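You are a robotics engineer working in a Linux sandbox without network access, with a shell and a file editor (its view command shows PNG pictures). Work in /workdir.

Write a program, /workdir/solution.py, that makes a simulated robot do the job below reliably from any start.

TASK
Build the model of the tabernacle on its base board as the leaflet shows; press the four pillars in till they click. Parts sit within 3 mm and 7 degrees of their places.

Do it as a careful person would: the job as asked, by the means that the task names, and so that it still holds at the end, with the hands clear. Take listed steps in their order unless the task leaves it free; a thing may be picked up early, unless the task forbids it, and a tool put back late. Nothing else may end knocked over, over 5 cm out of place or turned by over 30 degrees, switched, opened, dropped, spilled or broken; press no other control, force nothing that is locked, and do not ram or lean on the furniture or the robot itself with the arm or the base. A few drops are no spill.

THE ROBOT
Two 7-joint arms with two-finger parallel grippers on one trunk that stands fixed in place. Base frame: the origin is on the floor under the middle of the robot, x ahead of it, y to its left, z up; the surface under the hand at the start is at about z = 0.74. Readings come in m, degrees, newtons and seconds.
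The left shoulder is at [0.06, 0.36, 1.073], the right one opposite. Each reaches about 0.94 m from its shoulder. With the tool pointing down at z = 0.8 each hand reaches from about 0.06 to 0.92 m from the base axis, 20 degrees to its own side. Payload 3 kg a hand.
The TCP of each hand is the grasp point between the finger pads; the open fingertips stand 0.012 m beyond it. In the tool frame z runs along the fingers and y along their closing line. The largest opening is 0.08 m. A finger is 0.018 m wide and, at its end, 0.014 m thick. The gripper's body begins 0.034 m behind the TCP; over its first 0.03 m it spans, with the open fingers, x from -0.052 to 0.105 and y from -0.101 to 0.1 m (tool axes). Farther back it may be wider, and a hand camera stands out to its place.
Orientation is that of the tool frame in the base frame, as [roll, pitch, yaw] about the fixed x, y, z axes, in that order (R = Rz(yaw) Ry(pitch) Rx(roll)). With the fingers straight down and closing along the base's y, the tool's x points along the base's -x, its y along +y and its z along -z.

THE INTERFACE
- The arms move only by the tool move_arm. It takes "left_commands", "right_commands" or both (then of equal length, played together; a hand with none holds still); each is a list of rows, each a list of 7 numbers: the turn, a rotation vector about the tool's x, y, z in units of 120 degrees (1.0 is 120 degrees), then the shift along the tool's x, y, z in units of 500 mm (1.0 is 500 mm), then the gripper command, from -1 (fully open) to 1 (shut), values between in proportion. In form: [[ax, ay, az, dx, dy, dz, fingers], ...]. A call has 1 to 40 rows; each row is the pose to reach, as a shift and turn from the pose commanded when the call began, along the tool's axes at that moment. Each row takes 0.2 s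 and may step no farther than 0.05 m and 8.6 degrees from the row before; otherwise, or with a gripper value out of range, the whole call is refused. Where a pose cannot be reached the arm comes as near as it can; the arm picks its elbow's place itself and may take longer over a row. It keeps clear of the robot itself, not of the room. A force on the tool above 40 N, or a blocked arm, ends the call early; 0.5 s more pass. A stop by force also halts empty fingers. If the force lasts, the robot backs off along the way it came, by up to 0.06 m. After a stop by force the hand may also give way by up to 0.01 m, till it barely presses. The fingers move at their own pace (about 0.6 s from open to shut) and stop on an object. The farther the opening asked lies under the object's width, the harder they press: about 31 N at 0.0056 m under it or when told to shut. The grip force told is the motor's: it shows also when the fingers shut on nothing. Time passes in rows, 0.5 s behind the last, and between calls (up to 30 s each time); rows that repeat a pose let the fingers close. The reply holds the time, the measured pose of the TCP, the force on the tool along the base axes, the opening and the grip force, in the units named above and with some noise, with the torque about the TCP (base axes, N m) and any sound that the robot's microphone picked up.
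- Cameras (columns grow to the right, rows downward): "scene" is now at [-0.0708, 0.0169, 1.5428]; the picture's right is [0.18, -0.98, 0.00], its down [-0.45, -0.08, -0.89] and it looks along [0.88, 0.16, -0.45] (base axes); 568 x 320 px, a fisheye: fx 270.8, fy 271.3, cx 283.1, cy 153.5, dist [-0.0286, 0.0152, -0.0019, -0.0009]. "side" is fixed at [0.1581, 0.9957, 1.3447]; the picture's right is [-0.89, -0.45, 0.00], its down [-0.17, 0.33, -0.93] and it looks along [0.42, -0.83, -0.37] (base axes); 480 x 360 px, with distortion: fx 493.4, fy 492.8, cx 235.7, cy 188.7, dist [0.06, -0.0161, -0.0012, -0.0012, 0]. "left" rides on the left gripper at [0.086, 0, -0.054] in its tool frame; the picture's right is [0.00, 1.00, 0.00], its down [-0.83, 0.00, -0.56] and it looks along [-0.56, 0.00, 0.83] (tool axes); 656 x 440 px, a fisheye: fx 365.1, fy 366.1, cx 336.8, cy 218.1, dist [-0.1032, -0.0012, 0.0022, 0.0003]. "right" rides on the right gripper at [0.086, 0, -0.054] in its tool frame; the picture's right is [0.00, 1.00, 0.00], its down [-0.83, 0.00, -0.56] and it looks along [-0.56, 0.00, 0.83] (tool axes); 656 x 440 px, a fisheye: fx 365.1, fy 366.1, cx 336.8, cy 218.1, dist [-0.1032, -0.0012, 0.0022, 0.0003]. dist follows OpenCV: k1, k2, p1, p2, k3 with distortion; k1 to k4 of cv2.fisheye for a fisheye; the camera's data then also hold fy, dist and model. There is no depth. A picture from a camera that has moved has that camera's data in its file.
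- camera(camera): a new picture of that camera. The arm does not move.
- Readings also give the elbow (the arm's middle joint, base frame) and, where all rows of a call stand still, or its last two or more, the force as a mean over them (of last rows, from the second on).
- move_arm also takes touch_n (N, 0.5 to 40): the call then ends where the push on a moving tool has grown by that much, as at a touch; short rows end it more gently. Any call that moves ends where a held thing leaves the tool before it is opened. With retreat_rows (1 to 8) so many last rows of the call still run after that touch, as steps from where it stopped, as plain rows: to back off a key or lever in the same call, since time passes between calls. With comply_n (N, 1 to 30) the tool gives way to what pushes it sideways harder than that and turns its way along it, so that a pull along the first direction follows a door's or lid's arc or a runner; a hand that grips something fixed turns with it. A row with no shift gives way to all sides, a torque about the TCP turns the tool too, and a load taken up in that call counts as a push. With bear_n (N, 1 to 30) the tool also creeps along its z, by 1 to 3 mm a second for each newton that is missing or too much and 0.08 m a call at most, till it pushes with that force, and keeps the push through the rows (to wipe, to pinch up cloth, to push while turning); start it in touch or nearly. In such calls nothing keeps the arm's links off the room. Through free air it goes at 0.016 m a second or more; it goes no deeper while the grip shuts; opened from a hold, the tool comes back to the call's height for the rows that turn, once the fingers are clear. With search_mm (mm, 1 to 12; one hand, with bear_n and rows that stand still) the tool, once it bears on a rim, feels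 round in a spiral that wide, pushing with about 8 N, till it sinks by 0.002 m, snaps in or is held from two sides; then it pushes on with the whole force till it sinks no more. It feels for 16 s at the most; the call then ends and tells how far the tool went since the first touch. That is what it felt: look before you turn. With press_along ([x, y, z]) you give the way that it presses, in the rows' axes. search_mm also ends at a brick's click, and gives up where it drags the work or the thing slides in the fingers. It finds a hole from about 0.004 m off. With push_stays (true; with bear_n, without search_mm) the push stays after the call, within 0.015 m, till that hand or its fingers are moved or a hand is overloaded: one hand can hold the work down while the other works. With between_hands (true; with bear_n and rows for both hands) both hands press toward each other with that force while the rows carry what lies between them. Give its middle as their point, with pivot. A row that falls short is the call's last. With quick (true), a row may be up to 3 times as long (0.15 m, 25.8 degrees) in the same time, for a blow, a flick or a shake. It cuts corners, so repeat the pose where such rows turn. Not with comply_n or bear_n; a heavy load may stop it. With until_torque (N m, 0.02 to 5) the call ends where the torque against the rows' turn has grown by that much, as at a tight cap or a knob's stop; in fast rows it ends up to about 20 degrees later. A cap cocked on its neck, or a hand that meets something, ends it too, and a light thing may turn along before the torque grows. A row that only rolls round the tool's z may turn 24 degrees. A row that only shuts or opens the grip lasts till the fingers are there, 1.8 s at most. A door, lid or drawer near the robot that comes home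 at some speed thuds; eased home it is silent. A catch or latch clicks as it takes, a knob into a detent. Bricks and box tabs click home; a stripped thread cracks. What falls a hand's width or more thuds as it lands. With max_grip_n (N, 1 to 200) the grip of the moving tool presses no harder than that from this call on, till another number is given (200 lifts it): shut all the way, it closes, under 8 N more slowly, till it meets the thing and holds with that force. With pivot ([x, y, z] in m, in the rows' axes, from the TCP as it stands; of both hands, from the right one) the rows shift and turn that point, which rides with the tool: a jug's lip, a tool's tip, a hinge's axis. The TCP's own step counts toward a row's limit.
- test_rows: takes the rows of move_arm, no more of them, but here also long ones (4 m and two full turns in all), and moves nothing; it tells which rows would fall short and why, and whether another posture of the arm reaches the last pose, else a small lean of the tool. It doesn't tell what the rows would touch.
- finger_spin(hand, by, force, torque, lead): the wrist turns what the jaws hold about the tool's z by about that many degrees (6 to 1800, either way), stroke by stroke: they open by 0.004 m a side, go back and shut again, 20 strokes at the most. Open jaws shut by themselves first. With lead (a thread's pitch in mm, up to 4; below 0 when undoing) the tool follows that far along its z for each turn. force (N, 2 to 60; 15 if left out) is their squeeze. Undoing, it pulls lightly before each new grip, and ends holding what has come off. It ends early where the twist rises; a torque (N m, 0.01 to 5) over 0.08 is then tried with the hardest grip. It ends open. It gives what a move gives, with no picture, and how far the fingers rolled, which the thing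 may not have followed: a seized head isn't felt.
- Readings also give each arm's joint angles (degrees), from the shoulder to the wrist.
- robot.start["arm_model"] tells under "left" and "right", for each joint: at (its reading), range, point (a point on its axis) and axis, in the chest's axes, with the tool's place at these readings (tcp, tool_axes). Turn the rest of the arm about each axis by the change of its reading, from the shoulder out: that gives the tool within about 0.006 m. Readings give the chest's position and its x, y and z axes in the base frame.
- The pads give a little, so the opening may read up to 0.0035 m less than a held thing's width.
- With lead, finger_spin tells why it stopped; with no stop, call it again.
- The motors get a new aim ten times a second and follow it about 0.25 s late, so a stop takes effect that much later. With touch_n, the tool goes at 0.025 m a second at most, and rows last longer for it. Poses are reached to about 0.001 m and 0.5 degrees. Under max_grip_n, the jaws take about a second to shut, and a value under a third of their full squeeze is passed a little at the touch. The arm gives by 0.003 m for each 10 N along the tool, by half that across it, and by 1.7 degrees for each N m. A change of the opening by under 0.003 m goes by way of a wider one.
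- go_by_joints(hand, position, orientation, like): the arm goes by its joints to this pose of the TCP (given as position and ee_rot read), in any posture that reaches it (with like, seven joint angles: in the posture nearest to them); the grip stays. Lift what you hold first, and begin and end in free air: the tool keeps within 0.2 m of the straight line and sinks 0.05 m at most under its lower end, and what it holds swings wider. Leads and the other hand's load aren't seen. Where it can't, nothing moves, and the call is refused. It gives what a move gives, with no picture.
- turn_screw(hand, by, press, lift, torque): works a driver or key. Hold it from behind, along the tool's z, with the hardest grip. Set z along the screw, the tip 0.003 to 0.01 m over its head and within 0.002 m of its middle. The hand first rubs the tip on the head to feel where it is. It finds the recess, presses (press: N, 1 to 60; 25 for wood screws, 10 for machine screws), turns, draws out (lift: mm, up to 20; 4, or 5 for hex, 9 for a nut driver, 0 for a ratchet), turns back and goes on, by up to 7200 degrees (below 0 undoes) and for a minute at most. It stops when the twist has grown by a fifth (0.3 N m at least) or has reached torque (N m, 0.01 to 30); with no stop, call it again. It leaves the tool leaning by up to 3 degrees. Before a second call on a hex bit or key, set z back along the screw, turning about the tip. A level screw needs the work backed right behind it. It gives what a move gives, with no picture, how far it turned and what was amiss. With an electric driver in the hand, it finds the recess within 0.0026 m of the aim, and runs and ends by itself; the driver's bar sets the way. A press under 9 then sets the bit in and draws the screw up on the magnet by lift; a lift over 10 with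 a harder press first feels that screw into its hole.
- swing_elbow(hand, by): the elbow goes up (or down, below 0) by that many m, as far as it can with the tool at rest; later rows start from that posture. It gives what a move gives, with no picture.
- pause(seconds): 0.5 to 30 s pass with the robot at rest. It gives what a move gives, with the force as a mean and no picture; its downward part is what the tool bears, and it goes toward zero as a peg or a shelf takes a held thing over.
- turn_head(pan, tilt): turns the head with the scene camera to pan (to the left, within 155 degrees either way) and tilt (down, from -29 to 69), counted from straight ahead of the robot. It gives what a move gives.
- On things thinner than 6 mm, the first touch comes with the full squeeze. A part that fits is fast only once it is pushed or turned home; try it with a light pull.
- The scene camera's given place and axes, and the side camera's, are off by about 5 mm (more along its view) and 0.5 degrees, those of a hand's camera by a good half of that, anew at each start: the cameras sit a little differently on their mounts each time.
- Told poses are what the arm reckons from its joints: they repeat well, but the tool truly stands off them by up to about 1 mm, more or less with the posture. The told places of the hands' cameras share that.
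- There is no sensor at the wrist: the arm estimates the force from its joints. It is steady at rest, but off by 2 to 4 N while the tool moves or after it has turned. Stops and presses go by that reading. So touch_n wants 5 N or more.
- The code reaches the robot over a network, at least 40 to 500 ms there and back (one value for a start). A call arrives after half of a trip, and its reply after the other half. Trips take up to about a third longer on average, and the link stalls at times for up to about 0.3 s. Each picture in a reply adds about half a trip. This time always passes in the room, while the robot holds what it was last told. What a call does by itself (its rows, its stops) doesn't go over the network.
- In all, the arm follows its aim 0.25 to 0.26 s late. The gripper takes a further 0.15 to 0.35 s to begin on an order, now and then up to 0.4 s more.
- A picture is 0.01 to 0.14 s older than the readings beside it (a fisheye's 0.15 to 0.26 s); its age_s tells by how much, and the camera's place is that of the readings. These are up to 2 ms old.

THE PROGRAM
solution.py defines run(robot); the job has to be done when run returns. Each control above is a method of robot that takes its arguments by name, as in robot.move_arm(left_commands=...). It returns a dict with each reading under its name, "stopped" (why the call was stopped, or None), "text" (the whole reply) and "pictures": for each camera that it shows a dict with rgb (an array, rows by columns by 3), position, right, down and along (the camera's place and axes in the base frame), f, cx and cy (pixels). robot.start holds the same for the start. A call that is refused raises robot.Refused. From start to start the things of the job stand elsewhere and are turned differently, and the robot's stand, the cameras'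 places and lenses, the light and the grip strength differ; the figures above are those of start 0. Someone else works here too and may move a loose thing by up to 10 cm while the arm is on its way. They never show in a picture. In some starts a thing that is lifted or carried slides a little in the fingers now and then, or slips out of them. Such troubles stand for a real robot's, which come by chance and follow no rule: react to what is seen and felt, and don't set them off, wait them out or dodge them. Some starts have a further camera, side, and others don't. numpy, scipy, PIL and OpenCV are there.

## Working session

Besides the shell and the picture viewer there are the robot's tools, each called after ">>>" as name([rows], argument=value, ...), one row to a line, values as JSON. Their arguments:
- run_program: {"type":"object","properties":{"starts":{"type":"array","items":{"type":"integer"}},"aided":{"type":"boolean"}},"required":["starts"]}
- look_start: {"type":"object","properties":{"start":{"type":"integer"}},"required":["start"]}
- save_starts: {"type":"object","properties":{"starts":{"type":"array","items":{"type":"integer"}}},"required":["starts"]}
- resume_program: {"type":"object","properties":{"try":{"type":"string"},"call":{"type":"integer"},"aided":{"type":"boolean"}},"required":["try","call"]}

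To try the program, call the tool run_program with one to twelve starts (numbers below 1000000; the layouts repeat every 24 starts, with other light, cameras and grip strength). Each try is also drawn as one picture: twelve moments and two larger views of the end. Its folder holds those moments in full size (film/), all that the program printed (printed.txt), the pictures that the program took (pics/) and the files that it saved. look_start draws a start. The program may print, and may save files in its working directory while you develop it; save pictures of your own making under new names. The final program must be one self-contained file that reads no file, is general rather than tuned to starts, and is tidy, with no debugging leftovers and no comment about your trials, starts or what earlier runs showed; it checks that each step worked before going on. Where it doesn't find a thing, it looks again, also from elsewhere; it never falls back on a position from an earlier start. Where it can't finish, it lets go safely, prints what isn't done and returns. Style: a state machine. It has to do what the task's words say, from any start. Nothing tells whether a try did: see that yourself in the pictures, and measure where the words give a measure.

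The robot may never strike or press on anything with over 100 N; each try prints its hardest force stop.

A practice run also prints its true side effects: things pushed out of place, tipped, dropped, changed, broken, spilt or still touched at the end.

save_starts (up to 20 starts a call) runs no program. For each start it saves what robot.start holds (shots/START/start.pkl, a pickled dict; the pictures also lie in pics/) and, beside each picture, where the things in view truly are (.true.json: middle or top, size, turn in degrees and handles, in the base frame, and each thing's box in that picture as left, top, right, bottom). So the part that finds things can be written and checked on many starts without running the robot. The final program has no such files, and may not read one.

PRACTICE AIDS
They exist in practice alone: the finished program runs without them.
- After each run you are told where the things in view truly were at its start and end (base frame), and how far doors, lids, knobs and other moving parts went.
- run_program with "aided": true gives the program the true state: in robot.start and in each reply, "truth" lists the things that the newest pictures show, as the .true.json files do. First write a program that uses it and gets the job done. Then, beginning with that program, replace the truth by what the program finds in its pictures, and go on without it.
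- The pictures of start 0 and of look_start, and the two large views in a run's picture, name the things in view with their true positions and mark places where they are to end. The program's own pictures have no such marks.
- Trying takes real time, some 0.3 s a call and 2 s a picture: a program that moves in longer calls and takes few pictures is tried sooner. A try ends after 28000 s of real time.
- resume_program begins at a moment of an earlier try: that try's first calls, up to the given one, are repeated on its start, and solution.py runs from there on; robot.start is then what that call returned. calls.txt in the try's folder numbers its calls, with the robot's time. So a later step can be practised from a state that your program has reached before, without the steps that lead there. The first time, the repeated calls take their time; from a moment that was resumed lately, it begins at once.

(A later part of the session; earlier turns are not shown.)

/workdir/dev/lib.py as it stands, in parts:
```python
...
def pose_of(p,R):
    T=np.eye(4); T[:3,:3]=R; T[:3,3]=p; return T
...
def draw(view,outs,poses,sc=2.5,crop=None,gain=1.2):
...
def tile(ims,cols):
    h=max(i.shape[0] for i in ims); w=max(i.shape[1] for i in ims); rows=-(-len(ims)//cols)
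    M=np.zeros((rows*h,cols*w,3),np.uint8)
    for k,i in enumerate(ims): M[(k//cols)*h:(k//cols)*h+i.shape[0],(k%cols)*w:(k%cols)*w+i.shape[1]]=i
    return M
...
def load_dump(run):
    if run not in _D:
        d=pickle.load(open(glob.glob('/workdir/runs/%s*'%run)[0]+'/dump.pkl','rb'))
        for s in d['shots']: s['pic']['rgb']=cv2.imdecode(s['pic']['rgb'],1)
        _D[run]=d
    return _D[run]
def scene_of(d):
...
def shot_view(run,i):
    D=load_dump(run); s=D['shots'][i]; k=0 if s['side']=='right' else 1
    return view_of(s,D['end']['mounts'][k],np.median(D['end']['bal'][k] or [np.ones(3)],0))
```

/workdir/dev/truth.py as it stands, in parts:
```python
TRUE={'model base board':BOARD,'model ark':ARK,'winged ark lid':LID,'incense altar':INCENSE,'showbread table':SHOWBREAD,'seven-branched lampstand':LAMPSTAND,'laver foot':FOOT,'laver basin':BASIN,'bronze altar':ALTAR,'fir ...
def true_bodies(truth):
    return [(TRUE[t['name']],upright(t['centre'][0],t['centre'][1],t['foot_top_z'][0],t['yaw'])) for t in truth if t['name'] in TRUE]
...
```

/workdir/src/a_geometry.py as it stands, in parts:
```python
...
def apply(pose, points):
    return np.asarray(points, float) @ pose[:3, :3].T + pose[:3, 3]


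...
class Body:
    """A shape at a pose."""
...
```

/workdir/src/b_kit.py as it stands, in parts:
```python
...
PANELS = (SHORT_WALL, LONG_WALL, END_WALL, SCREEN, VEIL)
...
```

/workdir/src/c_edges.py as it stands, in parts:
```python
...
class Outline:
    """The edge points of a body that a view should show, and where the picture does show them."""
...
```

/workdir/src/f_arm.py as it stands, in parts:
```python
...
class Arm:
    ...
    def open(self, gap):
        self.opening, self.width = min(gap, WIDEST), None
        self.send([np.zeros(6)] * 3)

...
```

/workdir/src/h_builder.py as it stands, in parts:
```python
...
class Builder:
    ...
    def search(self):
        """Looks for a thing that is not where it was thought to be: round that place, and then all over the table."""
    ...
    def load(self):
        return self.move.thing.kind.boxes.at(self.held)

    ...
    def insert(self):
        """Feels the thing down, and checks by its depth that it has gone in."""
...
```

```bash
cd /workdir && for f in dev/build.py dev/wrap.py dev/lib.py dev/lg.py dev/pics.py dev/ed.py dev/dry.py dev/t7.py dev/t3.py; do echo "### $f"; cat $f; done; ls runs; ls
```

```text
### dev/build.py
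import sys,glob,pickle,base64
src=''.join(open(f).read() for f in sorted(glob.glob('/workdir/src/*.py')))
if len(sys.argv)>1:
    res=None
    if len(sys.argv)>3:
        d=pickle.load(open(glob.glob('/workdir/runs/%s*'%sys.argv[2])[0]+'/dump.pkl','rb'))['ckpt']; c=max(k for k in d if k<=int(sys.argv[3]))
        res=(c,base64.b64encode(pickle.dumps(d[c])).decode()); print('resume at call',c)
    src+='\nRESUME=%r\n'%(res,)+open('/workdir/dev/wrap.py').read()
open('/workdir/solution.py','w').write(src); compile(src,'s','exec')
### dev/wrap.py


# ======== dev wrapper ========
import pickle, time, traceback, io, sys
np.set_printoptions(precision=1, suppress=True, linewidth=200)
_LOG=open('log.txt','w'); _SHOTS=[]; _B=[]; _CALLS=[0]; _T=[0]; _TRUTH=[None]
_KINDS={k.name:k for k in (BOARD,RACK,HOLDER,LEAFLET,PILLAR)+FURNITURE+PANELS}
def log(*a): print(*a,file=_LOG,flush=True)
def _snap_scene(b):
    sc=b.scene; T=sc.things
    return dict(low=sc.low,high=sc.high,room=(sc.room.frames,sc.room.halves),things=[(t.kind.name,t.pose,T.index(t.host) if t.host else None,b.seats.index(t.seat) if t.seat else None,t.home,t.detours) for t in T],
        mounts=[a.mount for a in b.arms],bal=[list(a.balances) for a in b.arms],prep=list(b.preparations),held=b.held,open=[a.opening for a in b.arms],
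        move=b.move and dict(thing=T.index(b.move.thing),grip=b.move.grip,goal=b.move.goal.pose,side=b.move.arm.side))
class _Robot:
    def __init__(s,r): s._r=r; s.start=r.start; s.Refused=r.Refused
    def __getattr__(s,name):
        f=getattr(s._r,name)
        def g(**kw):
            _CALLS[0]+=1
            try: rep=f(**kw)
            except s.Refused as e: log('   REFUSED',name,e); raise
            _T[0]=rep.get('t',_T[0])
            if name=='camera':
                _TRUTH[0]=rep.get('truth'); b=_B[0]; a=[a for a in b.arms if a.side==kw['camera']][0]
                _SHOTS.append(dict(call=_CALLS[0],side=a.side,pic=rep['pictures'][a.side],p=a.pose[:3,3],R=a.pose[:3,:3],gap=a.gap,truth=rep.get('truth'),state=_snap_scene(b),tag=b._state))
                log('   pic',len(_SHOTS)-1,'call',_CALLS[0])
            heard=[l for l in rep.get('text','').splitlines() if l.startswith('heard')]
            if rep.get('stopped') or heard: log('   call',_CALLS[0],name,'stopped:',(rep.get('stopped') or '')[:90],*heard)
            return rep
        return g
_Fit=Fit
class Fit(_Fit):
    def __init__(s,views,body,others,spread,reach=8,frame=None):
        _Fit.__init__(s,views,body,others,spread,reach,frame)
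        name=[k for k,v in _KINDS.items() if v.shape is body.shape]
        log('   fit',name[0] if name else '?','hand' if frame is not None else '','r%d q%.2f'%(reach,s.quality),s.six[:3]*1e3,s.six[3:],'n%d'%sum(o.worth.sum() for o in s.outlines))
_locate=locate
def locate(*a):
    m=_locate(*a); log('   locate share %.2f'%m.share); return m
_cal=calibrate
def calibrate(*a):
    r=_cal(*a); log('   calibrate',len(a[0]),six_of(r[0])*[1e3,1e3,1e3,1,1,1],'z %.1f q %.2f'%(r[1][2,3]*1e3,r[2])); return r
_feel=Arm.feel
def _f(s,*a,**k):
    r=_feel(s,*a,**k); b=_B[0]
    if b.held is not None: log('   feel ->',(s.pose@b.held-b.move.goal.pose)[:3,3]*1e3,'F',s.force,'gap %.1f'%(s.gap*1e3))
    return r
Arm.feel=_f
_shut=Arm.shut
def _s(s,l,w):
    r=_shut(s,l,w); log('   shut %.1f for %.1f'%(s.gap*1e3,w*1e3)); return r
Arm.shut=_s
_step=Arm.step
def _st(s,target,*a,**k):
    d0=six_of(inverse(target)@s.pose); r=_step(s,target,*a,**k); d=six_of(inverse(target)@s.pose)
    if r and not k: _STEPS.append((_CALLS[0],d0,d))
    return r
Arm.step=_st; _STEPS=[]
_CKPT={}
def _wrap(name):
    f=getattr(Builder,name)
    def g(s):
        s._state=name; t0=time.process_time()
        if name=='choose': _CKPT[_CALLS[0]]=_snap_scene(s)
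        m=s.move
        log('%s call %d t %.0f'%(name.upper(),_CALLS[0],_T[0]))
        r=f(s)
        if name=='choose' and s.move:
            m=s.move; T=m.thing.pose@m.grip
            log('  => %s %s %s cost %.1f slant %.0f open %.0f/%.0f at %s to %s (%.0fs)'%(m.arm.side,m.thing.kind.name,'SLIDE' if m.slides else 'seat' if m.goal.seat else 'ASIDE',m.cost,np.degrees(np.arccos(min(1,-T[2,2]))),m.width*1e3,m.opening*1e3,m.thing.pose[:3,3]*1e3,m.goal.pose[:3,3]*1e3,time.process_time()-t0))
        return r
    setattr(Builder,name,g)
for _st in State: _wrap(_st.value)
_setback=Builder.setback
def _sb(s,what,state): log('SETBACK',what); print('[%d]'%_CALLS[0],end=' '); return _setback(s,what,state)
Builder.setback=_sb
def _restore(b,d):
    sc=b.scene; sc.low,sc.high=d['low'],d['high']; sc.room=Boxes(*d['room']); sc.unknown=Boxes.of([])
    c=np.round(sc.room.frames[0,:3,3]*1e3,3); h=sc.room.halves[0]*1e3
    sc.table=Body(Shape(block(c[0],c[1],2*h[0],2*h[1],c[2]-h[2],c[2]+h[2],'table'),1.0),np.eye(4))
    sc.things[:]=[Thing(_KINDS[t[0]],t[1]) for t in d['things']]
    for t,(k,p,h,s,home,det) in zip(sc.things,d['things']):
        t.host=None if h is None else sc.things[h]; t.seat=None if s is None else b.seats[s]; t.home=home; t.detours=det
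    for a,m,bal,o in zip(b.arms,d['mounts'],d['bal'],d['open']): a.mount,a.balances,a.opening=m,bal,o
    b.preparations={k:v for k,v in b.preparations.items() if k in d['prep']}
def run(robot):
    b=Builder(_Robot(robot)); _B.append(b); t0=time.time()
    if RESUME:
        import base64
        _CALLS[0]=RESUME[0]; _restore(b,pickle.loads(base64.b64decode(RESUME[1]))); b.survey=lambda: State.CHOOSE
    try: b.run()
    except Exception: print(traceback.format_exc()[-1500:]); log(traceback.format_exc())
    finally:
        for s in _SHOTS: s['pic']=dict(s['pic'],rgb=cv2.imencode('.png',np.asarray(s['pic']['rgb']))[1])
        pickle.dump(dict(shots=_SHOTS,ckpt=_CKPT,steps=_STEPS,end=_snap_scene(b)),open('dump.pkl','wb'))
        print('calls %d sim %.0f s real %.0f s open seats %d'%(_CALLS[0],_T[0],time.time()-t0,len(b.open_seats())))
### dev/lib.py
import glob,pickle,os,time
_root=os.path.dirname(os.path.dirname(os.path.abspath(__file__)))
for _f in sorted(glob.glob(_root+'/src/*.py')): exec(compile(open(_f).read(),_f,'exec'))
np.set_printoptions(precision=3, suppress=True, linewidth=200)
def pose_of(p,R):
    T=np.eye(4); T[:3,:3]=R; T[:3,3]=p; return T
def view_of(s,mount=np.eye(4),bal=1): return View(s["side"],s["pic"],pose_of(s["p"],s["R"]),s.get("gap",0.08),mount,bal)
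def draw(view,outs,poses,sc=2.5,crop=None,gain=1.2):
    im=np.clip(view.rgb*gain,0,255).astype(np.uint8)[...,::-1]
    x0,y0=0,0
    if crop is not None:
        x0,y0,x1,y1=crop; im=cv2.copyMakeBorder(im,300,300,300,300,0)[y0+300:y1+300,x0+300:x1+300]
    im=cv2.resize(im,None,fx=sc,fy=sc,interpolation=cv2.INTER_CUBIC)
    for o,P in zip(outs,poses):
        if not len(o.index): continue
        px=view.project(apply(P,o.points)); m=o.misses(inverse(view.pose)@P)
        for p,w,mm in zip(px,o.weight,m):
            c=(0,255,0) if (w>0 and abs(mm)<1) else (0,0,255)
            cv2.circle(im,tuple(int(round(v*16)) for v in (p-[x0,y0]+0.5)*sc-0.5),16,c,-1,cv2.LINE_AA,4)
    return im
def tile(ims,cols):
    h=max(i.shape[0] for i in ims); w=max(i.shape[1] for i in ims); rows=-(-len(ims)//cols)
    M=np.zeros((rows*h,cols*w,3),np.uint8)
    for k,i in enumerate(ims): M[(k//cols)*h:(k//cols)*h+i.shape[0],(k%cols)*w:(k%cols)*w+i.shape[1]]=i
    return M
def repoint(solids,origin):
    # sample points of a re-dimensioned shape
    E=[[(a,b) for a,b,*_ in s.edges()] for s in solids]
    A=np.array([E[int(i)][int(n)][0] for i,n,_ in origin]); B=np.array([E[int(i)][int(n)][1] for i,n,_ in origin])
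    return A+(B-A)*origin[:,2:3]
exec(open(_root+'/dev/truth.py').read())
KINDS={k.name:k for k in (BOARD,RACK,HOLDER,LEAFLET,PILLAR)+FURNITURE+PANELS}
_D={}
def load_dump(run):
    if run not in _D:
        d=pickle.load(open(glob.glob('/workdir/runs/%s*'%run)[0]+'/dump.pkl','rb'))
        for s in d['shots']: s['pic']['rgb']=cv2.imdecode(s['pic']['rgb'],1)
        _D[run]=d
    return _D[run]
def scene_of(d):
    sc=Scene(); seats=leaflet_seats()
    if d['low'] is None: return sc
    sc.low,sc.high=d['low'],d['high']; sc.room=Boxes(*d['room']); sc.unknown=Boxes.of([])
    c=sc.room.frames[0,:3,3]*1e3; h=sc.room.halves[0]*1e3
    sc.table=Body(Shape(block(c[0],c[1],2*h[0],2*h[1],c[2]-h[2],c[2]+h[2],'table'),1.0),np.eye(4))
    sc.things[:]=[Thing(KINDS[t[0]],t[1]) for t in d['things']]
    for t,(k,p,h,s,home,det) in zip(sc.things,d['things']):
        t.host=None if h is None else sc.things[h]; t.seat=None if s is None else seats[s]; t.home=home; t.detours=det
    return sc
def shot_view(run,i):
    D=load_dump(run); s=D['shots'][i]; k=0 if s['side']=='right' else 1
    return view_of(s,D['end']['mounts'][k],np.median(D['end']['bal'][k] or [np.ones(3)],0))
### dev/lg.py
# lg.py run [from_call] [to_call] [mode]: compact log. mode s = summary, f = full
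import sys,glob,re
f=glob.glob('/workdir/runs/%s*'%sys.argv[1])[0]+'/log.txt'
a=int(sys.argv[2]) if len(sys.argv)>2 else 0; b=int(sys.argv[3]) if len(sys.argv)>3 else 10**9; mode=sys.argv[4] if len(sys.argv)>4 else 's'
call=0; out=''
def sq(l): return re.sub(r'\s+',' ',l).replace('[ ','[').replace(' ]',']').replace('-0. ','0 ').replace('0. ','0 ').replace('-0.]','0]').replace('0.]','0]').strip()
for l in open(f):
    l=l.rstrip(); m=re.match(r'([A-Z_]+) call (\d+)',l)
    if m: call=int(m.group(2))
    if not a<=call<=b: continue
    if 'changed by as much' in l and 'heard' not in l: continue
    l=re.sub(r'stopped: stopped in row.*?(heard|$)',lambda m:('touch ' if 'changed by' in m.group(0) else m.group(0)[9:90]+' ')+m.group(1),l)
    if mode=='f':
        if m: out+='\n'+m.group(1)+' %d'%call
        elif l.startswith('   pic'): out+=' |p'+l.split()[1]
        else: out+=' '+sq(l).replace('fit ','').replace('base board','B')+';'
    else:
        if '=>' in l: w=sq(l); out+='\n%d '%call+re.sub(r' open.*','',w[3:])
        elif 'feel' in l: out+=' '+sq(l)[8:].split(' F')[0]
        elif 'SETBACK' in l or 'REFUSED' in l or 'Error' in l: out+=' !!'+sq(l)
        elif 'heard' in l or 'stopped' in l: out+=' <'+sq(l).replace('move_arm ','').replace('stopped: ','')+'>'
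        elif m and m.group(1) in('SEARCH','RECOVER','INSPECT'): out+=' '+m.group(1)+str(call)
print(out)
### dev/pics.py
# pics.py run "indices" [cols] [scale] [o] : montage of dumped shots; o = overlay the model as known AFTER that shot
import sys; sys.path.insert(0,'dev')
from lib import *
run=sys.argv[1]; D=load_dump(run); idx=list(eval(sys.argv[2]+',')); idx=[i for x in idx for i in (x if hasattr(x,'__iter__') else [x])]
cols=int(sys.argv[3]) if len(sys.argv)>3 else 3; sc_=float(sys.argv[4]) if len(sys.argv)>4 else 1; ims=[]
for i in idx:
    if i>=len(D['shots']): break
    v=shot_view(run,i); s=D['shots'][i]; outs=[];poses=[]
    if len(sys.argv)>5:
        st=s['state'] if sys.argv[5]=='b' else (D['shots'][i+1]['state'] if i+1<len(D['shots']) else D['end']); sc=scene_of(st); B=[t.body for t in sc.present() if t.kind is not LEAFLET]
        if st['held'] is not None: B.append(Body(sc.things[st['move']['thing']].kind.shape,v.tool@st['held']))
        for b in B: outs.append(Outline(v,b,[x for x in B if x is not b]+[v.hand,sc.table]).search(b.pose,2)); poses.append(b.pose)
    im=np.ascontiguousarray(draw(v,outs,poses,sc_)); cv2.putText(im,'%d %s c%d'%(i,s['tag'],s['call']),(5,18),0,0.6,(0,255,255),2); ims.append(im)
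cv2.imwrite('v/m.png',tile(ims,cols))
### dev/ed.py
def sub(path,a,b,cnt=1):
    path='/workdir/'+(path if '/' in path else __import__('glob').glob('/workdir/src/'+path+'*')[0][9:])
    s=open(path).read(); assert a in s,(path,a); open(path,'w').write(s.replace(a,b,cnt))
### dev/dry.py
import sys; sys.path.insert(0,'dev')
from lib import *
KINDS={k.name:k for k in (BOARD,RACK,HOLDER,LEAFLET,PILLAR)+FURNITURE+PANELS}
class FakeRobot:
    def __init__(s,n): s.start=pickle.load(open('shots/%d/start.pkl'%n,'rb'))
def load_scene(n):
    d=pickle.load(open('dev/scene%d.pkl'%n,'rb')); sc=Scene(); sc.low,sc.high=d['low'],d['high']; sc.room=Boxes(*d['room']); sc.unknown=Boxes.of([])
    for k,p,h in d['things']: sc.things.append(Thing(KINDS[k],p,sc.one(KINDS[h]) if h else None))
    r=FakeRobot(n); return sc,[Arm(r,'right'),Arm(r,'left')]
def slant(T): return np.degrees(np.arccos(-T[2,2].clip(-1,1)))
def short(k): return {FOOT:'foot',BASIN:'basin',LID:'lid',ALTAR:'altar',GRATE:'grate',BOARD:'BOARD',RACK:'RACK',HOLDER:'HOLDER'}.get(k,k.name[:4].strip())
def enact(sc,m):
    t=m.thing
    if m.slides:
        d=(m.goal.pose-t.pose)[:3,3]; sc.move(t.root,shift(*d)@t.root.pose); return '[%s %.0f,%.0f]'%(short(t.root.kind),d[0]*1e3,d[1]*1e3)
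    s='%s%.0f/%.0f'%(m.arm.side[0],slant(t.pose@m.grip),m.cost)
    t.pose,t.host,t.seat=m.goal.pose,m.goal.host,m.goal.seat
    if not t.seat: t.detours+=1; return '(%s %s)'%(short(t.kind),s)
    return s
if __name__=='__main__':
  for n in eval(sys.argv[1]):
    sc,arms=load_scene(n); out='%2d'%n; t0=time.time(); P=Planner(sc,arms); prep={4:BOARD,5:RACK}
    for seat in leaflet_seats():
        if seat.step in prep:
            m=P.draw_near(prep.pop(seat.step))
            if m: out+=' '+enact(sc,m)
        for k in range(7):
            m=P.next_move(seat)
            if m is None or k==6:
                t=[t for t in sc.all(seat.kind) if t.seat is None][0]; out+=' NO:'+short(seat.kind)
                host=sc.one(seat.host); t.pose,t.host,t.seat=host.pose@seat.spot,host,seat; break
            out+=' '+enact(sc,m)
            if m.thing.seat is seat: break
    r=sc.one(RACK)
    if apart(r.pose,r.home)[0]>0.03:
        m=P.push_home(); out+=' '+(enact(sc,m) if m else 'NO:restore')
    print(out,'%.0fs'%(time.time()-t0),flush=True)
### dev/t7.py
import sys; sys.path.insert(0,'dev')
from dry import *
sc,arms=load_scene(4); P=Planner(sc,arms)
for seat in leaflet_seats()[:9]:
    t=[t for t in sc.all(seat.kind) if t.seat is None][0]; host=sc.one(seat.host); t.pose,t.host,t.seat=host.pose@seat.spot,host,seat
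b=sc.one(BOARD); B=P.berths(b); print([p[:3,3]-b.pose[:3,3] for p in B]); print(len(grips_of(BOARD,False)[0]))
g,w,_=grips_of(BOARD,False); T=b.pose@g
for gi,t in zip(g,T):
    s=''
    for o in sc.present([b]):
        c=HAND.clearance(t,o.boxes.columns() if o.kind is not LEAFLET else o.boxes)[0]; f=finger_boxes(0.022).clearance(t,o.boxes.columns() if o.kind is not LEAFLET else o.boxes)[0]
        if c<0.004: s+=' H:%s %.1f'%(short(o.kind),c*1e3)
        if f<0.002: s+=' F:%s %.1f'%(short(o.kind),f*1e3)
    print((gi@shift(z=0.007))[:3,3],'%.0f'%slant(t),gi[0,0]>0,s)
### dev/t3.py
import sys; sys.path.insert(0,'dev')
from lib import *
def err(kind,P,Q):
    d=(yaw_of(P)-yaw_of(Q)+180/kind.turns)%(360/kind.turns)-180/kind.turns
    return np.linalg.norm(P[:2,3]-Q[:2,3])*1e3,0 if kind.round else d
def survey(n,verbose=True):
    S=load_survey(n); t=[time.time()]
    bal={k:np.median([b for b in (balance_of(s['pic']) for s in S if s['side']==k) if b is not None],0) for k in ('left','right')}
    A=[view_of(s,bal=bal[s['side']]) for s in S]; V=[v for v,s in zip(A,S) if s['tag']=='survey']
    sc=Scene(); sc.find_table(V); sc.find_stand(V,BOARD); b=sc.one(BOARD); sc.find_leaflet(V); t.append(time.time())
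    out='%2d'%n
    Z=[]
    for k in ('right','left'):
        mine=[v for v,s in zip(A,S) if s['side']==k]; near=[v for v in mine if np.linalg.norm(v.eye-b.pose[:3,3])<0.4]
        M,B,q=calibrate(near,b.body,[sc.table]); Z.append(B); b.pose=B
        for v in mine: v.pose=v.told@M
        out+=' %s q%.2f z%.1f'%(k[0],q,B[2,3]*1e3)
    b.pose=Z[0]; sc.find_table(V); sc.find_leaflet(V); t.append(time.time()); lf=sc.one(LEAFLET)
    out+=' low %s w %.3f leaf %s %.1f'%(sc.low,sc.high[1]-sc.low[1],lf.pose[:2,3]-sc.low,yaw_of(lf.pose))
    sc.find_stand(V,RACK); sc.find_stand(V,HOLDER); sc.things+=[Thing(k,None) for k in FURNITURE]; sc.find_furniture(V); t.append(time.time())
    for k,P in true_bodies(S[0]['truth']):
        c=[x for x in sc.all(k) if x.pose is not None]
        if not c: out+=' MISSING '+k.name; continue
        th=min(c,key=lambda x:err(k,x.pose,P)[0]); e=err(k,th.pose,P)
        if e[0]<2.9 and abs(e[1])<7: continue
        out+=' %s %s%.1f/%.0f'%(k.name[:4] if k not in(FOOT,BASIN,LID) else k.name[-4:],'!!' if e[0]>3 or abs(e[1])>8 else '',e[0],e[1])
    if verbose: print(out,flush=True)
    return sc,V
if __name__=='__main__':
    for n in eval(sys.argv[1]):
        sc,V=survey(n)
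        pickle.dump(dict(low=sc.low,high=sc.high,room=(sc.room.frames,sc.room.halves),things=[(t.kind.name,t.pose,t.host.kind.name if t.host else None) for t in sc.things]),open('dev/scene%d.pkl'%n,'wb'))
002_start1
004_start0
005_start0
006_start15
007_start15
008_start15
009_start15
010_start24
010_start25
010_start26
010_start27
010_start28
010_start29
011_start30
011_start31
011_start32
011_start33
011_start34
011_start35
011_start36
011_start37
012_start48
013_start49
013_start50
013_start51
013_start52
013_start53
013_start54
013_start55
013_start56
013_start57
013_start58
013_start59
013_start60
014_start61
014_start62
014_start63
014_start64
014_start65
014_start66
014_start67
014_start68
014_start69
014_start70
014_start71
015_start0
016_start12
016_start4
017_start12
017_start4
018_start1
018_start11
018_start12
018_start15
018_start2
018_start4
dev
mont.py
pics
runs
shots
solution.py
src
start0
tab.py
up.py
v
```

View /workdir/start0/pics/000_scene.png

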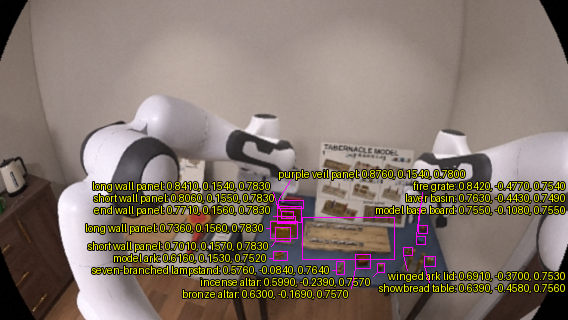

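```bash
cd /workdir; sed -i "s#glob.glob('/workdir/runs/%s\*'%sys.argv\[2\])\[0\]#('/workdir/runs/'+sys.argv[2])#" dev/build.py && sed -i "s#glob.glob('/workdir/runs/%s\*'%run)\[0\]#('/workdir/runs/'+run)#" dev/lib.py && sed -i "s#glob.glob('/workdir/runs/%s\*'%sys.argv\[1\])\[0\]#('/workdir/runs/'+sys.argv[1])#" dev/lg.py && python3 dev/lg.py 018_start4 | cut -c1-400; cat dev/truth.py
```

```text
76 right bronze altar seat cost 0.3 slant 0 [0.8 0.5 0.2]
112 right laver foot seat cost 1.7 slant 10 [0.4 0.2 0.1]
155 right showbread table seat cost 0.6 slant 5 !!SETBACK the showbread table is not where it was SEARCH159
165 right showbread table seat cost 3.8 slant 5 [0.3 -0.5 3.1] [0.2 -0.4 -0.2]
214 right incense altar seat cost 0.0 slant 0 [0.5 0.5 -0.4]
250 right ark seat cost 1.6 slant 10 [1.3 0.3 0.7]
282 right lampstand ASIDE cost 6.5 slant 0 [0.4 -0.1 0]
307 right lampstand seat cost 0.0 slant 0 [0.3 -0.2 0.3]
342 right fire grate seat cost 0.9 slant 0 [0.7 -0.4 1.2]
374 right laver basin seat cost 2.2 slant 15 [-0.4 -0.3 0.1]
409 right ark lid seat cost 0.5 slant 5 [0.6 0.6 -0.3]
454 right pillar seat cost 0.2 slant 10 <call 485 touch heard: snap> [1.1 0.9 -0.2]
491 right pillar seat cost 0.0 slant 0 <call 522 touch heard: snap> [1.4 -0.3 -0.2]
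528 right pillar seat cost 0.0 slant 0 <call 559 touch heard: snap> [-0.3 -0.2 -0.6]
564 right pillar seat cost 0.0 slant 0 <call 593 heard: snap> [1. -0.4 -0.7]
598 left short wall SLIDE cost 2.9 slant 0
617 right short wall seat cost 3.2 slant 6 [0 -0.2 5.4] [-0.4 0.6 5.2] [0.8 0.7 5.3] [-0.6 -0.1 5.7] [0.2 0 5.6] [0 0.8 5.7] [0.5 -0.1 13.] [-0.8 0.4 5.4] [0.3 1.1 5.4] [-0.4 -1.3 13.2] !!SETBACK a move ended early: the short wall does not go in RECOVER824 <call 826 go_by_joints heard: pop>
TRUE={'model base board':BOARD,'model ark':ARK,'winged ark lid':LID,'incense altar':INCENSE,'showbread table':SHOWBREAD,'seven-branched lampstand':LAMPSTAND,'laver foot':FOOT,'laver basin':BASIN,'bronze altar':ALTAR,'fire grate':GRATE,'end wall panel':END_WALL,'short wall panel':SHORT_WALL,'long wall panel':LONG_WALL,'purple veil panel':VEIL,'red screen panel':SCREEN}
def true_bodies(truth):
    return [(TRUE[t['name']],upright(t['centre'][0],t['centre'][1],t['foot_top_z'][0],t['yaw'])) for t in truth if t['name'] in TRUE]
def survey_dir(n): return glob.glob('/workdir/runs/01[234]_start%d'%(n+48))[0]
def load_survey(n): return pickle.load(open(survey_dir(n)+'/shots.pkl','rb'))
def layout_truth(n):
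    seen={}
    for s in load_survey(n):
        for t in s['truth'] or []: seen.setdefault((t['name'],round(t['centre'][0]/0.03) if 'wall' in t['name'] else 0),t)
    return list(seen.values())
```

```bash
cd /workdir && export OMP_NUM_THREADS=1 OPENBLAS_NUM_THREADS=1 && python3 dev/lg.py 018_start4 598 720 f | cut -c1-420; ls runs/018_start4 runs/018_start4/film | head -40
```

```text
CHOOSE 598 => left short wall SLIDE cost 2.9 slant 0 open 5/19 at [606. 140.9 746.2] to [577. 142.6 746.2] (0s);
APPROACH 598 |p93 panel rack r12 q0.76 [-0.4 -0.6 -0.1] [0 0 0] n109; short wall r12 q0.79 [-0.5 0.4 0] [0.3 -1.8 0.3] n190;
GRASP 603 |p94 panel rack r6 q0.76 [-0.1 -0.4 0] [0 0 -0.1] n118; short wall r6 q0.72 [-1.4 -0.8 0] [-0.7 -2.3 -0.3] n110; shut 4.6 for 4.5;
SLIDE 612 |p95 panel rack r16 q0.84 [-0.3 -0.5 -0.2] [0 0 -0.4] n116;
CHOOSE 617 => right short wall seat cost 3.2 slant 6 open 5/19 at [576.1 140.5 745.7] to [795.9 -27.7 759.5] (0s);
APPROACH 617 |p96 panel rack r12 q0.75 [1.6 2.1 -0.1] [0 0 0.1] n81; short wall r12 q0.75 [-0.4 1.4 0] [1.1 -0.8 0] n138;
GRASP 622 |p97 panel rack r6 q0.78 [-0.2 0.2 -0.1] [0 0 0] n94; short wall r6 q0.74 [0.2 -0.9 0.1] [-0.6 0.6 0.3] n105; shut 4.4 for 4.5;
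CARRY 631 |p98 B r6 q0.83 [-0.1 -0.2 -0.3] [0 -0.1 -0.1] n511; short wall hand r5 q0.74 [-0.2 0.8 -0.1] [0.2 -0.9 -0.1] n52;
ALIGN 637 |p99 B r6 q0.74 [0.1 -0.1 0.4] [0 0 0.1] n506; short wall hand r5 q0.60 [-0.4 0.2 -0.1] [0.2 -1. 0.2] n50; short wall hand r20 q0.67 [-1.6 0.4 -3.4] [0.5 2.2 0.1] n49;
INSERT 644 feel -> [0 -0.2 5.4] F [-0.1 -0.4 1.2] gap 4.4;
ALIGN 654 |p100 B r6 q0.78 [0.1 0.1 -0.1] [0 0 0] n519; short wall hand r5 q0.68 [0 0.4 0] [-0.3 0 0.2] n55; short wall hand r20 q0.62 [1.6 0.4 -0.2] [-0.3 2.3 0.2] n56; |p101 B r6 q0.80 [-0.2 0.1 0.2] [0 0 0.1] n537; short wall hand r5 q0.63 [0.1 0.2 0] [0.3 0.2 0.1] n52; short wall hand r20 q0.68 [0.6 0.3 -1.9] [0.4 -0.7 0.1] n51;
INSERT 668 feel -> [-0.4 0.6 5.2] F [0.1 0.1 -0.1] gap 4.4;
ALIGN 675 |p102 B r6 q0.82 [0.1 0.1 0.1] [0 0 0] n538; short wall hand r5 q0.65 [-0.2 0.3 -0.1] [-0.1 -0.6 0.2] n55; short wall hand r20 q0.68 [1.9 0.3 -1.6] [-0.2 -1.9 0] n55; |p103 B r6 q0.80 [0.2 0 0.1] [0 0 0] n534; short wall hand r5 q0.65 [0.1 0.4 0] [-0.2 0.1 0.2] n55; short wall hand r20 q0.67 [4.1 0.4 -0.4] [-0.2 -5.1 0.1] n53;
INSERT 689 feel -> [0.8 0.7 5.3] F [0 0.4 1.1] gap 4.4;
ALIGN 697 |p104 B r6 q0.81 [-0.2 -0.1 -0.1] [0 0 0] n516; short wall hand r5 q0.70 [-0.1 0.5 0] [-0.2 -0.4 0.4] n54; short wall hand r20 q0.70 [1.4 0.5 -1.6] [-0.2 -1.1 0.4] n54; |p105 B r6 q0.79 [0.3 0 0] [0.1 0 0] n510; short wall hand r5 q0.64 [-0.1 0.2 0] [0.2 -0.7 0.1] n55; short wall hand r20 q0.63 [1.2 0.2 -1.2] [0.2 -1.4 0] n52;
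INSERT 709 feel -> [-0.6 -0.1 5.7] F [0.4 -1.2 1.3] gap 4.4;
ALIGN 717 |p106 B r6 q0.77 [0 0 -0.1] [0 0 -0.1] n533; short wall hand r5 q0.71 [-0.2 0.4 -0.1] [-0.2 -0.7 0.5] n55;
runs/018_start4:
calls.txt
dump.pkl
film
film.png
log.txt
pics
printed.txt
solution.py

runs/018_start4/film:
00_0s.png
01_48s.png
02_90s.png
03_142s.png
04_198s.png
05_273s.png
06_336s.png
07_460s.png
08_632s.png
09_779s.png
10_912s.png
11_1034s.png
```

```bash
cd /workdir && export OMP_NUM_THREADS=1 OPENBLAS_NUM_THREADS=1 && python3 dev/pics.py 018_start4 "96,97,98,99" 2 1.3 o
```

```text
(no output)
```

View /workdir/v/m.png

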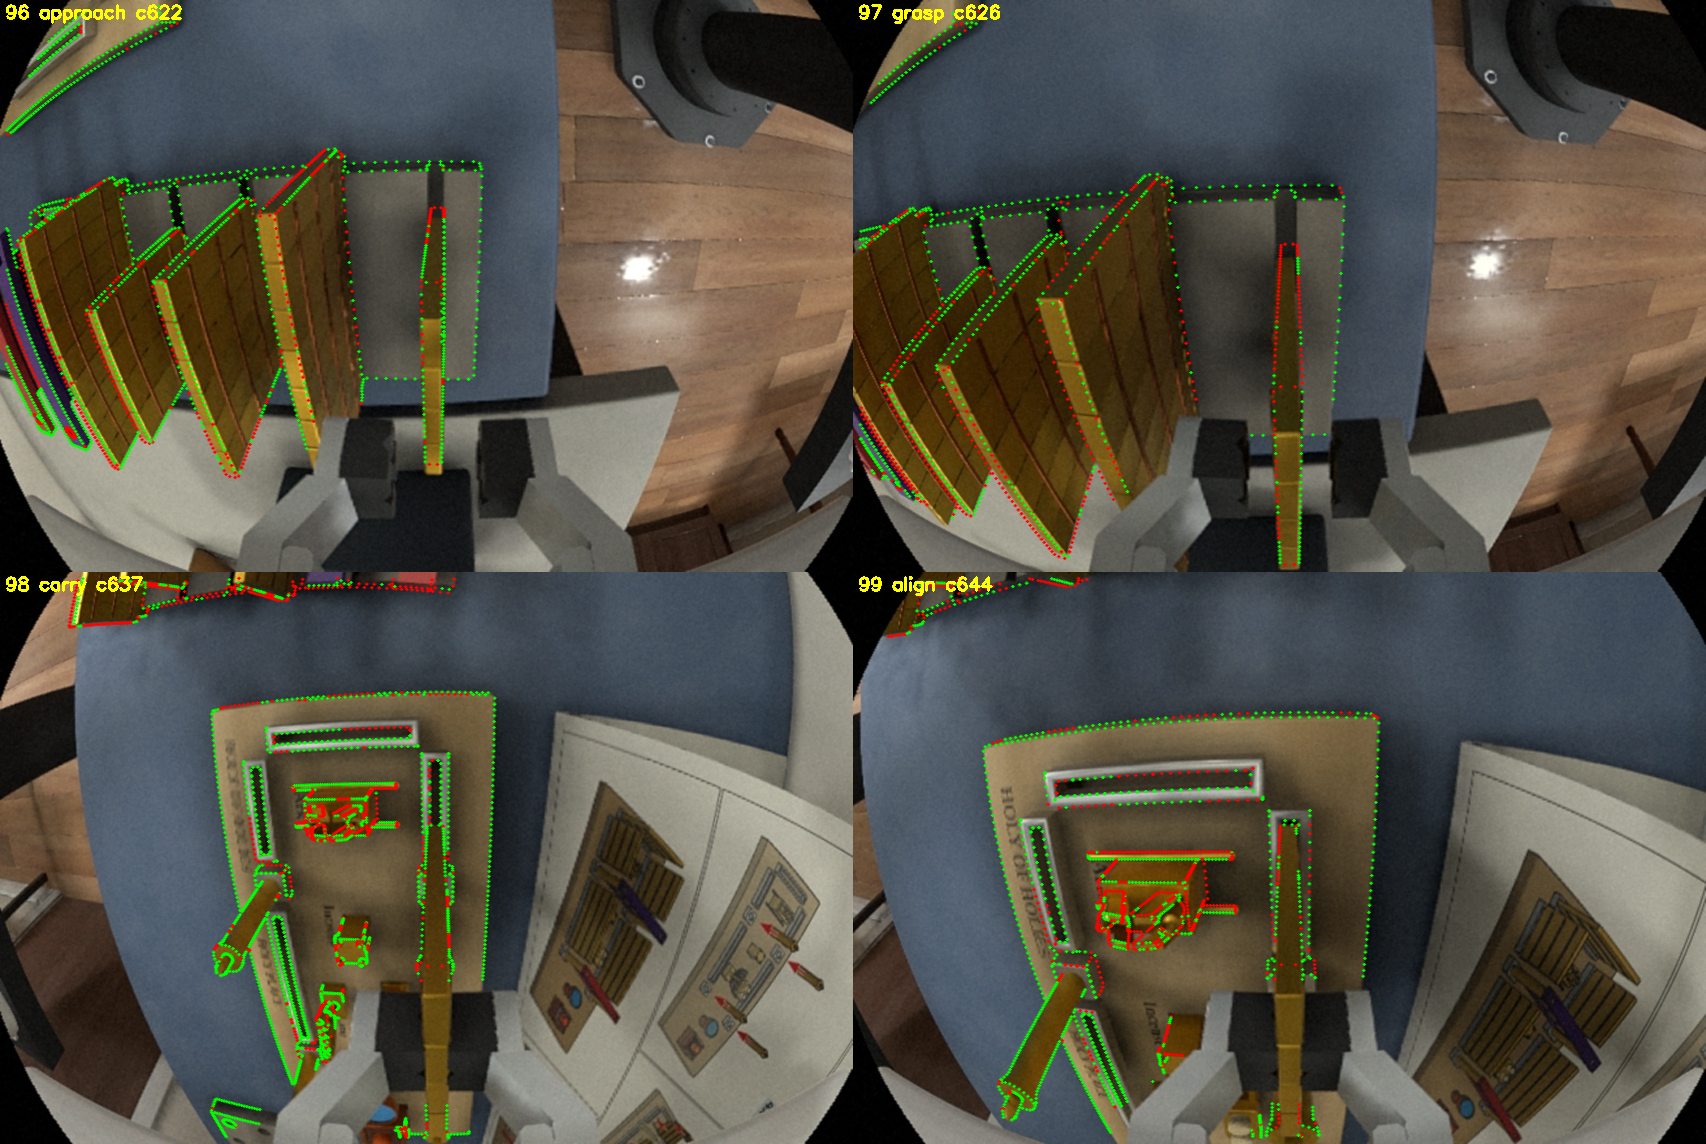

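```bash
cd /workdir && export OMP_NUM_THREADS=1 OPENBLAS_NUM_THREADS=1 && cat > dev/t9.py <<'E'
import sys; sys.path.insert(0,'dev')
from lib import *
run=sys.argv[1]; D=load_dump(run)
for i in eval(sys.argv[2]):
    s=D['shots'][i]; st=D['shots'][i+1]['state'] if i+1<len(D['shots']) else D['end']; sc=scene_of(st)
    th=sc.things[st['move']['thing']]; P=pose_of(s['p'],s['R'])@st['held'] if st['held'] is not None else th.pose
    c=[t for t in s['truth'] if TRUE.get(t['name']) is th.kind]
    if not c: print(i,'none'); continue
    t=min(c,key=lambda t:np.linalg.norm(np.array(t['centre'])-P[:3,3]))
    print(i,s['tag'],(apply(P,th.kind.shape.centre)*1e3).round(1),'foot %.1f'%(P[2,3]*1e3),{k:v for k,v in t.items() if k not in('box','name','boxes')})
E
python3 dev/t9.py 018_start4 "range(96,104)"; ls start0/pics; python3 - <<'E'
import json
for t in json.load(open('/workdir/shots/0/pics/000_scene.true.json')) if False else []: print(t)
E
ls shots/0 shots/0/pics; cat shots/0/pics/*scene*.true.json | head -c 5000
```

```text
96 approach [576.7 138.8 783.4] foot 745.6 {'centre': [0.577, 0.144, 0.783], 'size': [0.056, 0.005, 0.076], 'yaw': -94.0, 'tilt': 0, 'foot_top_z': [0.745, 0.82]}
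97 grasp [576.3 138.6 783.1] foot 745.2 {'centre': [0.577, 0.144, 0.783], 'size': [0.056, 0.005, 0.076], 'yaw': -94.0, 'tilt': 0, 'foot_top_z': [0.745, 0.82]}
98 carry [796.6 -28.5 892.7] foot 854.7 {'centre': [0.796, -0.032, 0.891], 'size': [0.056, 0.005, 0.076], 'yaw': 93.0, 'tilt': 5, 'foot_top_z': [0.851, 0.93]}
99 align [795.  -27.8 811.1] foot 773.1 {'centre': [0.795, -0.031, 0.809], 'size': [0.056, 0.005, 0.076], 'yaw': 92.0, 'tilt': 5, 'foot_top_z': [0.769, 0.849]}
100 align [796.1 -26.  811.8] foot 773.9 {'centre': [0.796, -0.03, 0.81], 'size': [0.056, 0.005, 0.076], 'yaw': 93.0, 'tilt': 6, 'foot_top_z': [0.769, 0.85]}
101 align [795.3 -27.3 810.8] foot 772.8 {'centre': [0.795, -0.032, 0.809], 'size': [0.056, 0.005, 0.076], 'yaw': 93.0, 'tilt': 4, 'foot_top_z': [0.769, 0.849]}
102 align [795.8 -28.3 811.2] foot 773.2 {'centre': [0.796, -0.032, 0.809], 'size': [0.056, 0.005, 0.076], 'yaw': 93.0, 'tilt': 4, 'foot_top_z': [0.769, 0.849]}
103 align [796.3 -27.3 811.1] foot 773.1 {'centre': [0.796, -0.031, 0.809], 'size': [0.056, 0.005, 0.076], 'yaw': 93.0, 'tilt': 5, 'foot_top_z': [0.769, 0.849]}
000_left.json
000_left.png
000_right.json
000_right.png
000_scene.json
000_scene.png
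000_side.json
000_side.png
shots/0:
pics
start.pkl

shots/0/pics:
000_left.json
000_left.png
000_left.true.json
000_right.json
000_right.png
000_right.true.json
000_scene.json
000_scene.png
000_scene.true.json
000_side.json
000_side.png
000_side.true.json
{"time_s": 0.0, "things": [{"name": "model base board", "centre": [0.755, -0.108, 0.755], "size": [0.364, 0.15, 0.03], "yaw": -90.0, "tilt": 0, "foot_top_z": [0.74, 0.77], "box": [302, 217, 394, 259]}, {"name": "model ark", "centre": [0.616, 0.153, 0.752], "size": [0.024, 0.054, 0.025], "yaw": 39.0, "tilt": 0, "foot_top_z": [0.74, 0.765], "box": [273, 251, 287, 260]}, {"name": "winged ark lid", "centre": [0.691, -0.37, 0.753], "size": [0.018, 0.03, 0.026], "yaw": 150.0, "tilt": 0, "foot_top_z": [0.74, 0.766], "box": [403, 247, 412, 255]}, {"name": "incense altar", "centre": [0.599, -0.239, 0.757], "size": [0.016, 0.016, 0.035], "yaw": 27.0, "tilt": 0, "foot_top_z": [0.74, 0.775], "box": [377, 263, 384, 272]}, {"name": "showbread table", "centre": [0.639, -0.458, 0.756], "size": [0.03, 0.018, 0.031], "yaw": 73.0, "tilt": 0, "foot_top_z": [0.74, 0.771], "box": [424, 256, 435, 266]}, {"name": "seven-branched lampstand", "centre": [0.576, -0.084, 0.764], "size": [0.039, 0.014, 0.049], "yaw": -27.0, "tilt": 0, "foot_top_z": [0.74, 0.789], "box": [336, 261, 344, 274]}, {"name": "laver foot", "centre": [0.928, 0.254, 0.753], "size": [0.018, 0.018, 0.026], "yaw": 10.0, "tilt": 0, "foot_top_z": [0.74, 0.766]}, {"name": "laver basin", "centre": [0.763, -0.443, 0.749], "size": [0.032, 0.032, 0.018], "yaw": -139.0, "tilt": 0, "foot_top_z": [0.74, 0.757], "box": [416, 236, 425, 244]}, {"name": "bronze altar", "centre": [0.63, -0.169, 0.757], "size": [0.04, 0.04, 0.034], "yaw": -167.0, "tilt": 0, "foot_top_z": [0.74, 0.774], "box": [355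, 254, 370, 268]}, {"name": "fire grate", "centre": [0.842, -0.477, 0.754], "size": [0.028, 0.028, 0.028], "yaw": 120.0, "tilt": 0, "foot_top_z": [0.74, 0.768], "box": [418, 225, 427, 233]}, {"name": "end wall panel", "centre": [0.771, 0.156, 0.783], "size": [0.076, 0.005, 0.076], "yaw": -91.0, "tilt": 0, "foot_top_z": [0.745, 0.82], "box": [277, 216, 295, 223]}, {"name": "short wall panel", "centre": [0.701, 0.157, 0.783], "size": [0.056, 0.005, 0.076], "yaw": -91.0, "tilt": 0, "foot_top_z": [0.745, 0.82], "box": [275, 227, 290, 241]}, {"name": "short wall panel", "centre": [0.806, 0.155, 0.783], "size": [0.056, 0.005, 0.076], "yaw": -91.0, "tilt": 0, "foot_top_z": [0.745, 0.82], "box": [281, 211, 293, 218]}, {"name": "long wall panel", "centre": [0.736, 0.156, 0.783], "size": [0.108, 0.005, 0.076], "yaw": -91.0, "tilt": 0, "foot_top_z": [0.745, 0.82], "box": [270, 221, 297, 238]}, {"name": "long wall panel", "centre": [0.841, 0.154, 0.783], "size": [0.108, 0.005, 0.076], "yaw": -91.0, "tilt": 0, "foot_top_z": [0.745, 0.82], "box": [277, 206, 301, 222]}, {"name": "purple veil panel", "centre": [0.876, 0.154, 0.78], "size": [0.112, 0.014, 0.071], "yaw": -91.0, "tilt": 0, "foot_top_z": [0.745, 0.816], "box": [278, 200, 303, 208]}]}
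```

```bash
cd /workdir && export OMP_NUM_THREADS=1 OPENBLAS_NUM_THREADS=1 && cat > dev/t10.py <<'E'
import sys; sys.path.insert(0,'dev')
from lib import *
run=sys.argv[1]; D=load_dump(run); ims=[]
for i in eval(sys.argv[2]):
    s=D['shots'][i]; v=shot_view(run,i)
    B=[Body(k.shape,P) for k,P in true_bodies(s['truth']) if k in PANELS]
    outs=[Outline(v,b,[x for x in B if x is not b]+[v.hand]).search(b.pose,2) for b in B]
    ims.append(draw(v,[],[],2.6,(230,90,450,440),1.8)); ims.append(draw(v,outs,[b.pose for b in B],2.6,(230,90,450,440),1.8))
cv2.imwrite('v/m.png',tile(ims,4))
E
python3 dev/t10.py 018_start4 "96,97"
```

```text
(no output)
```

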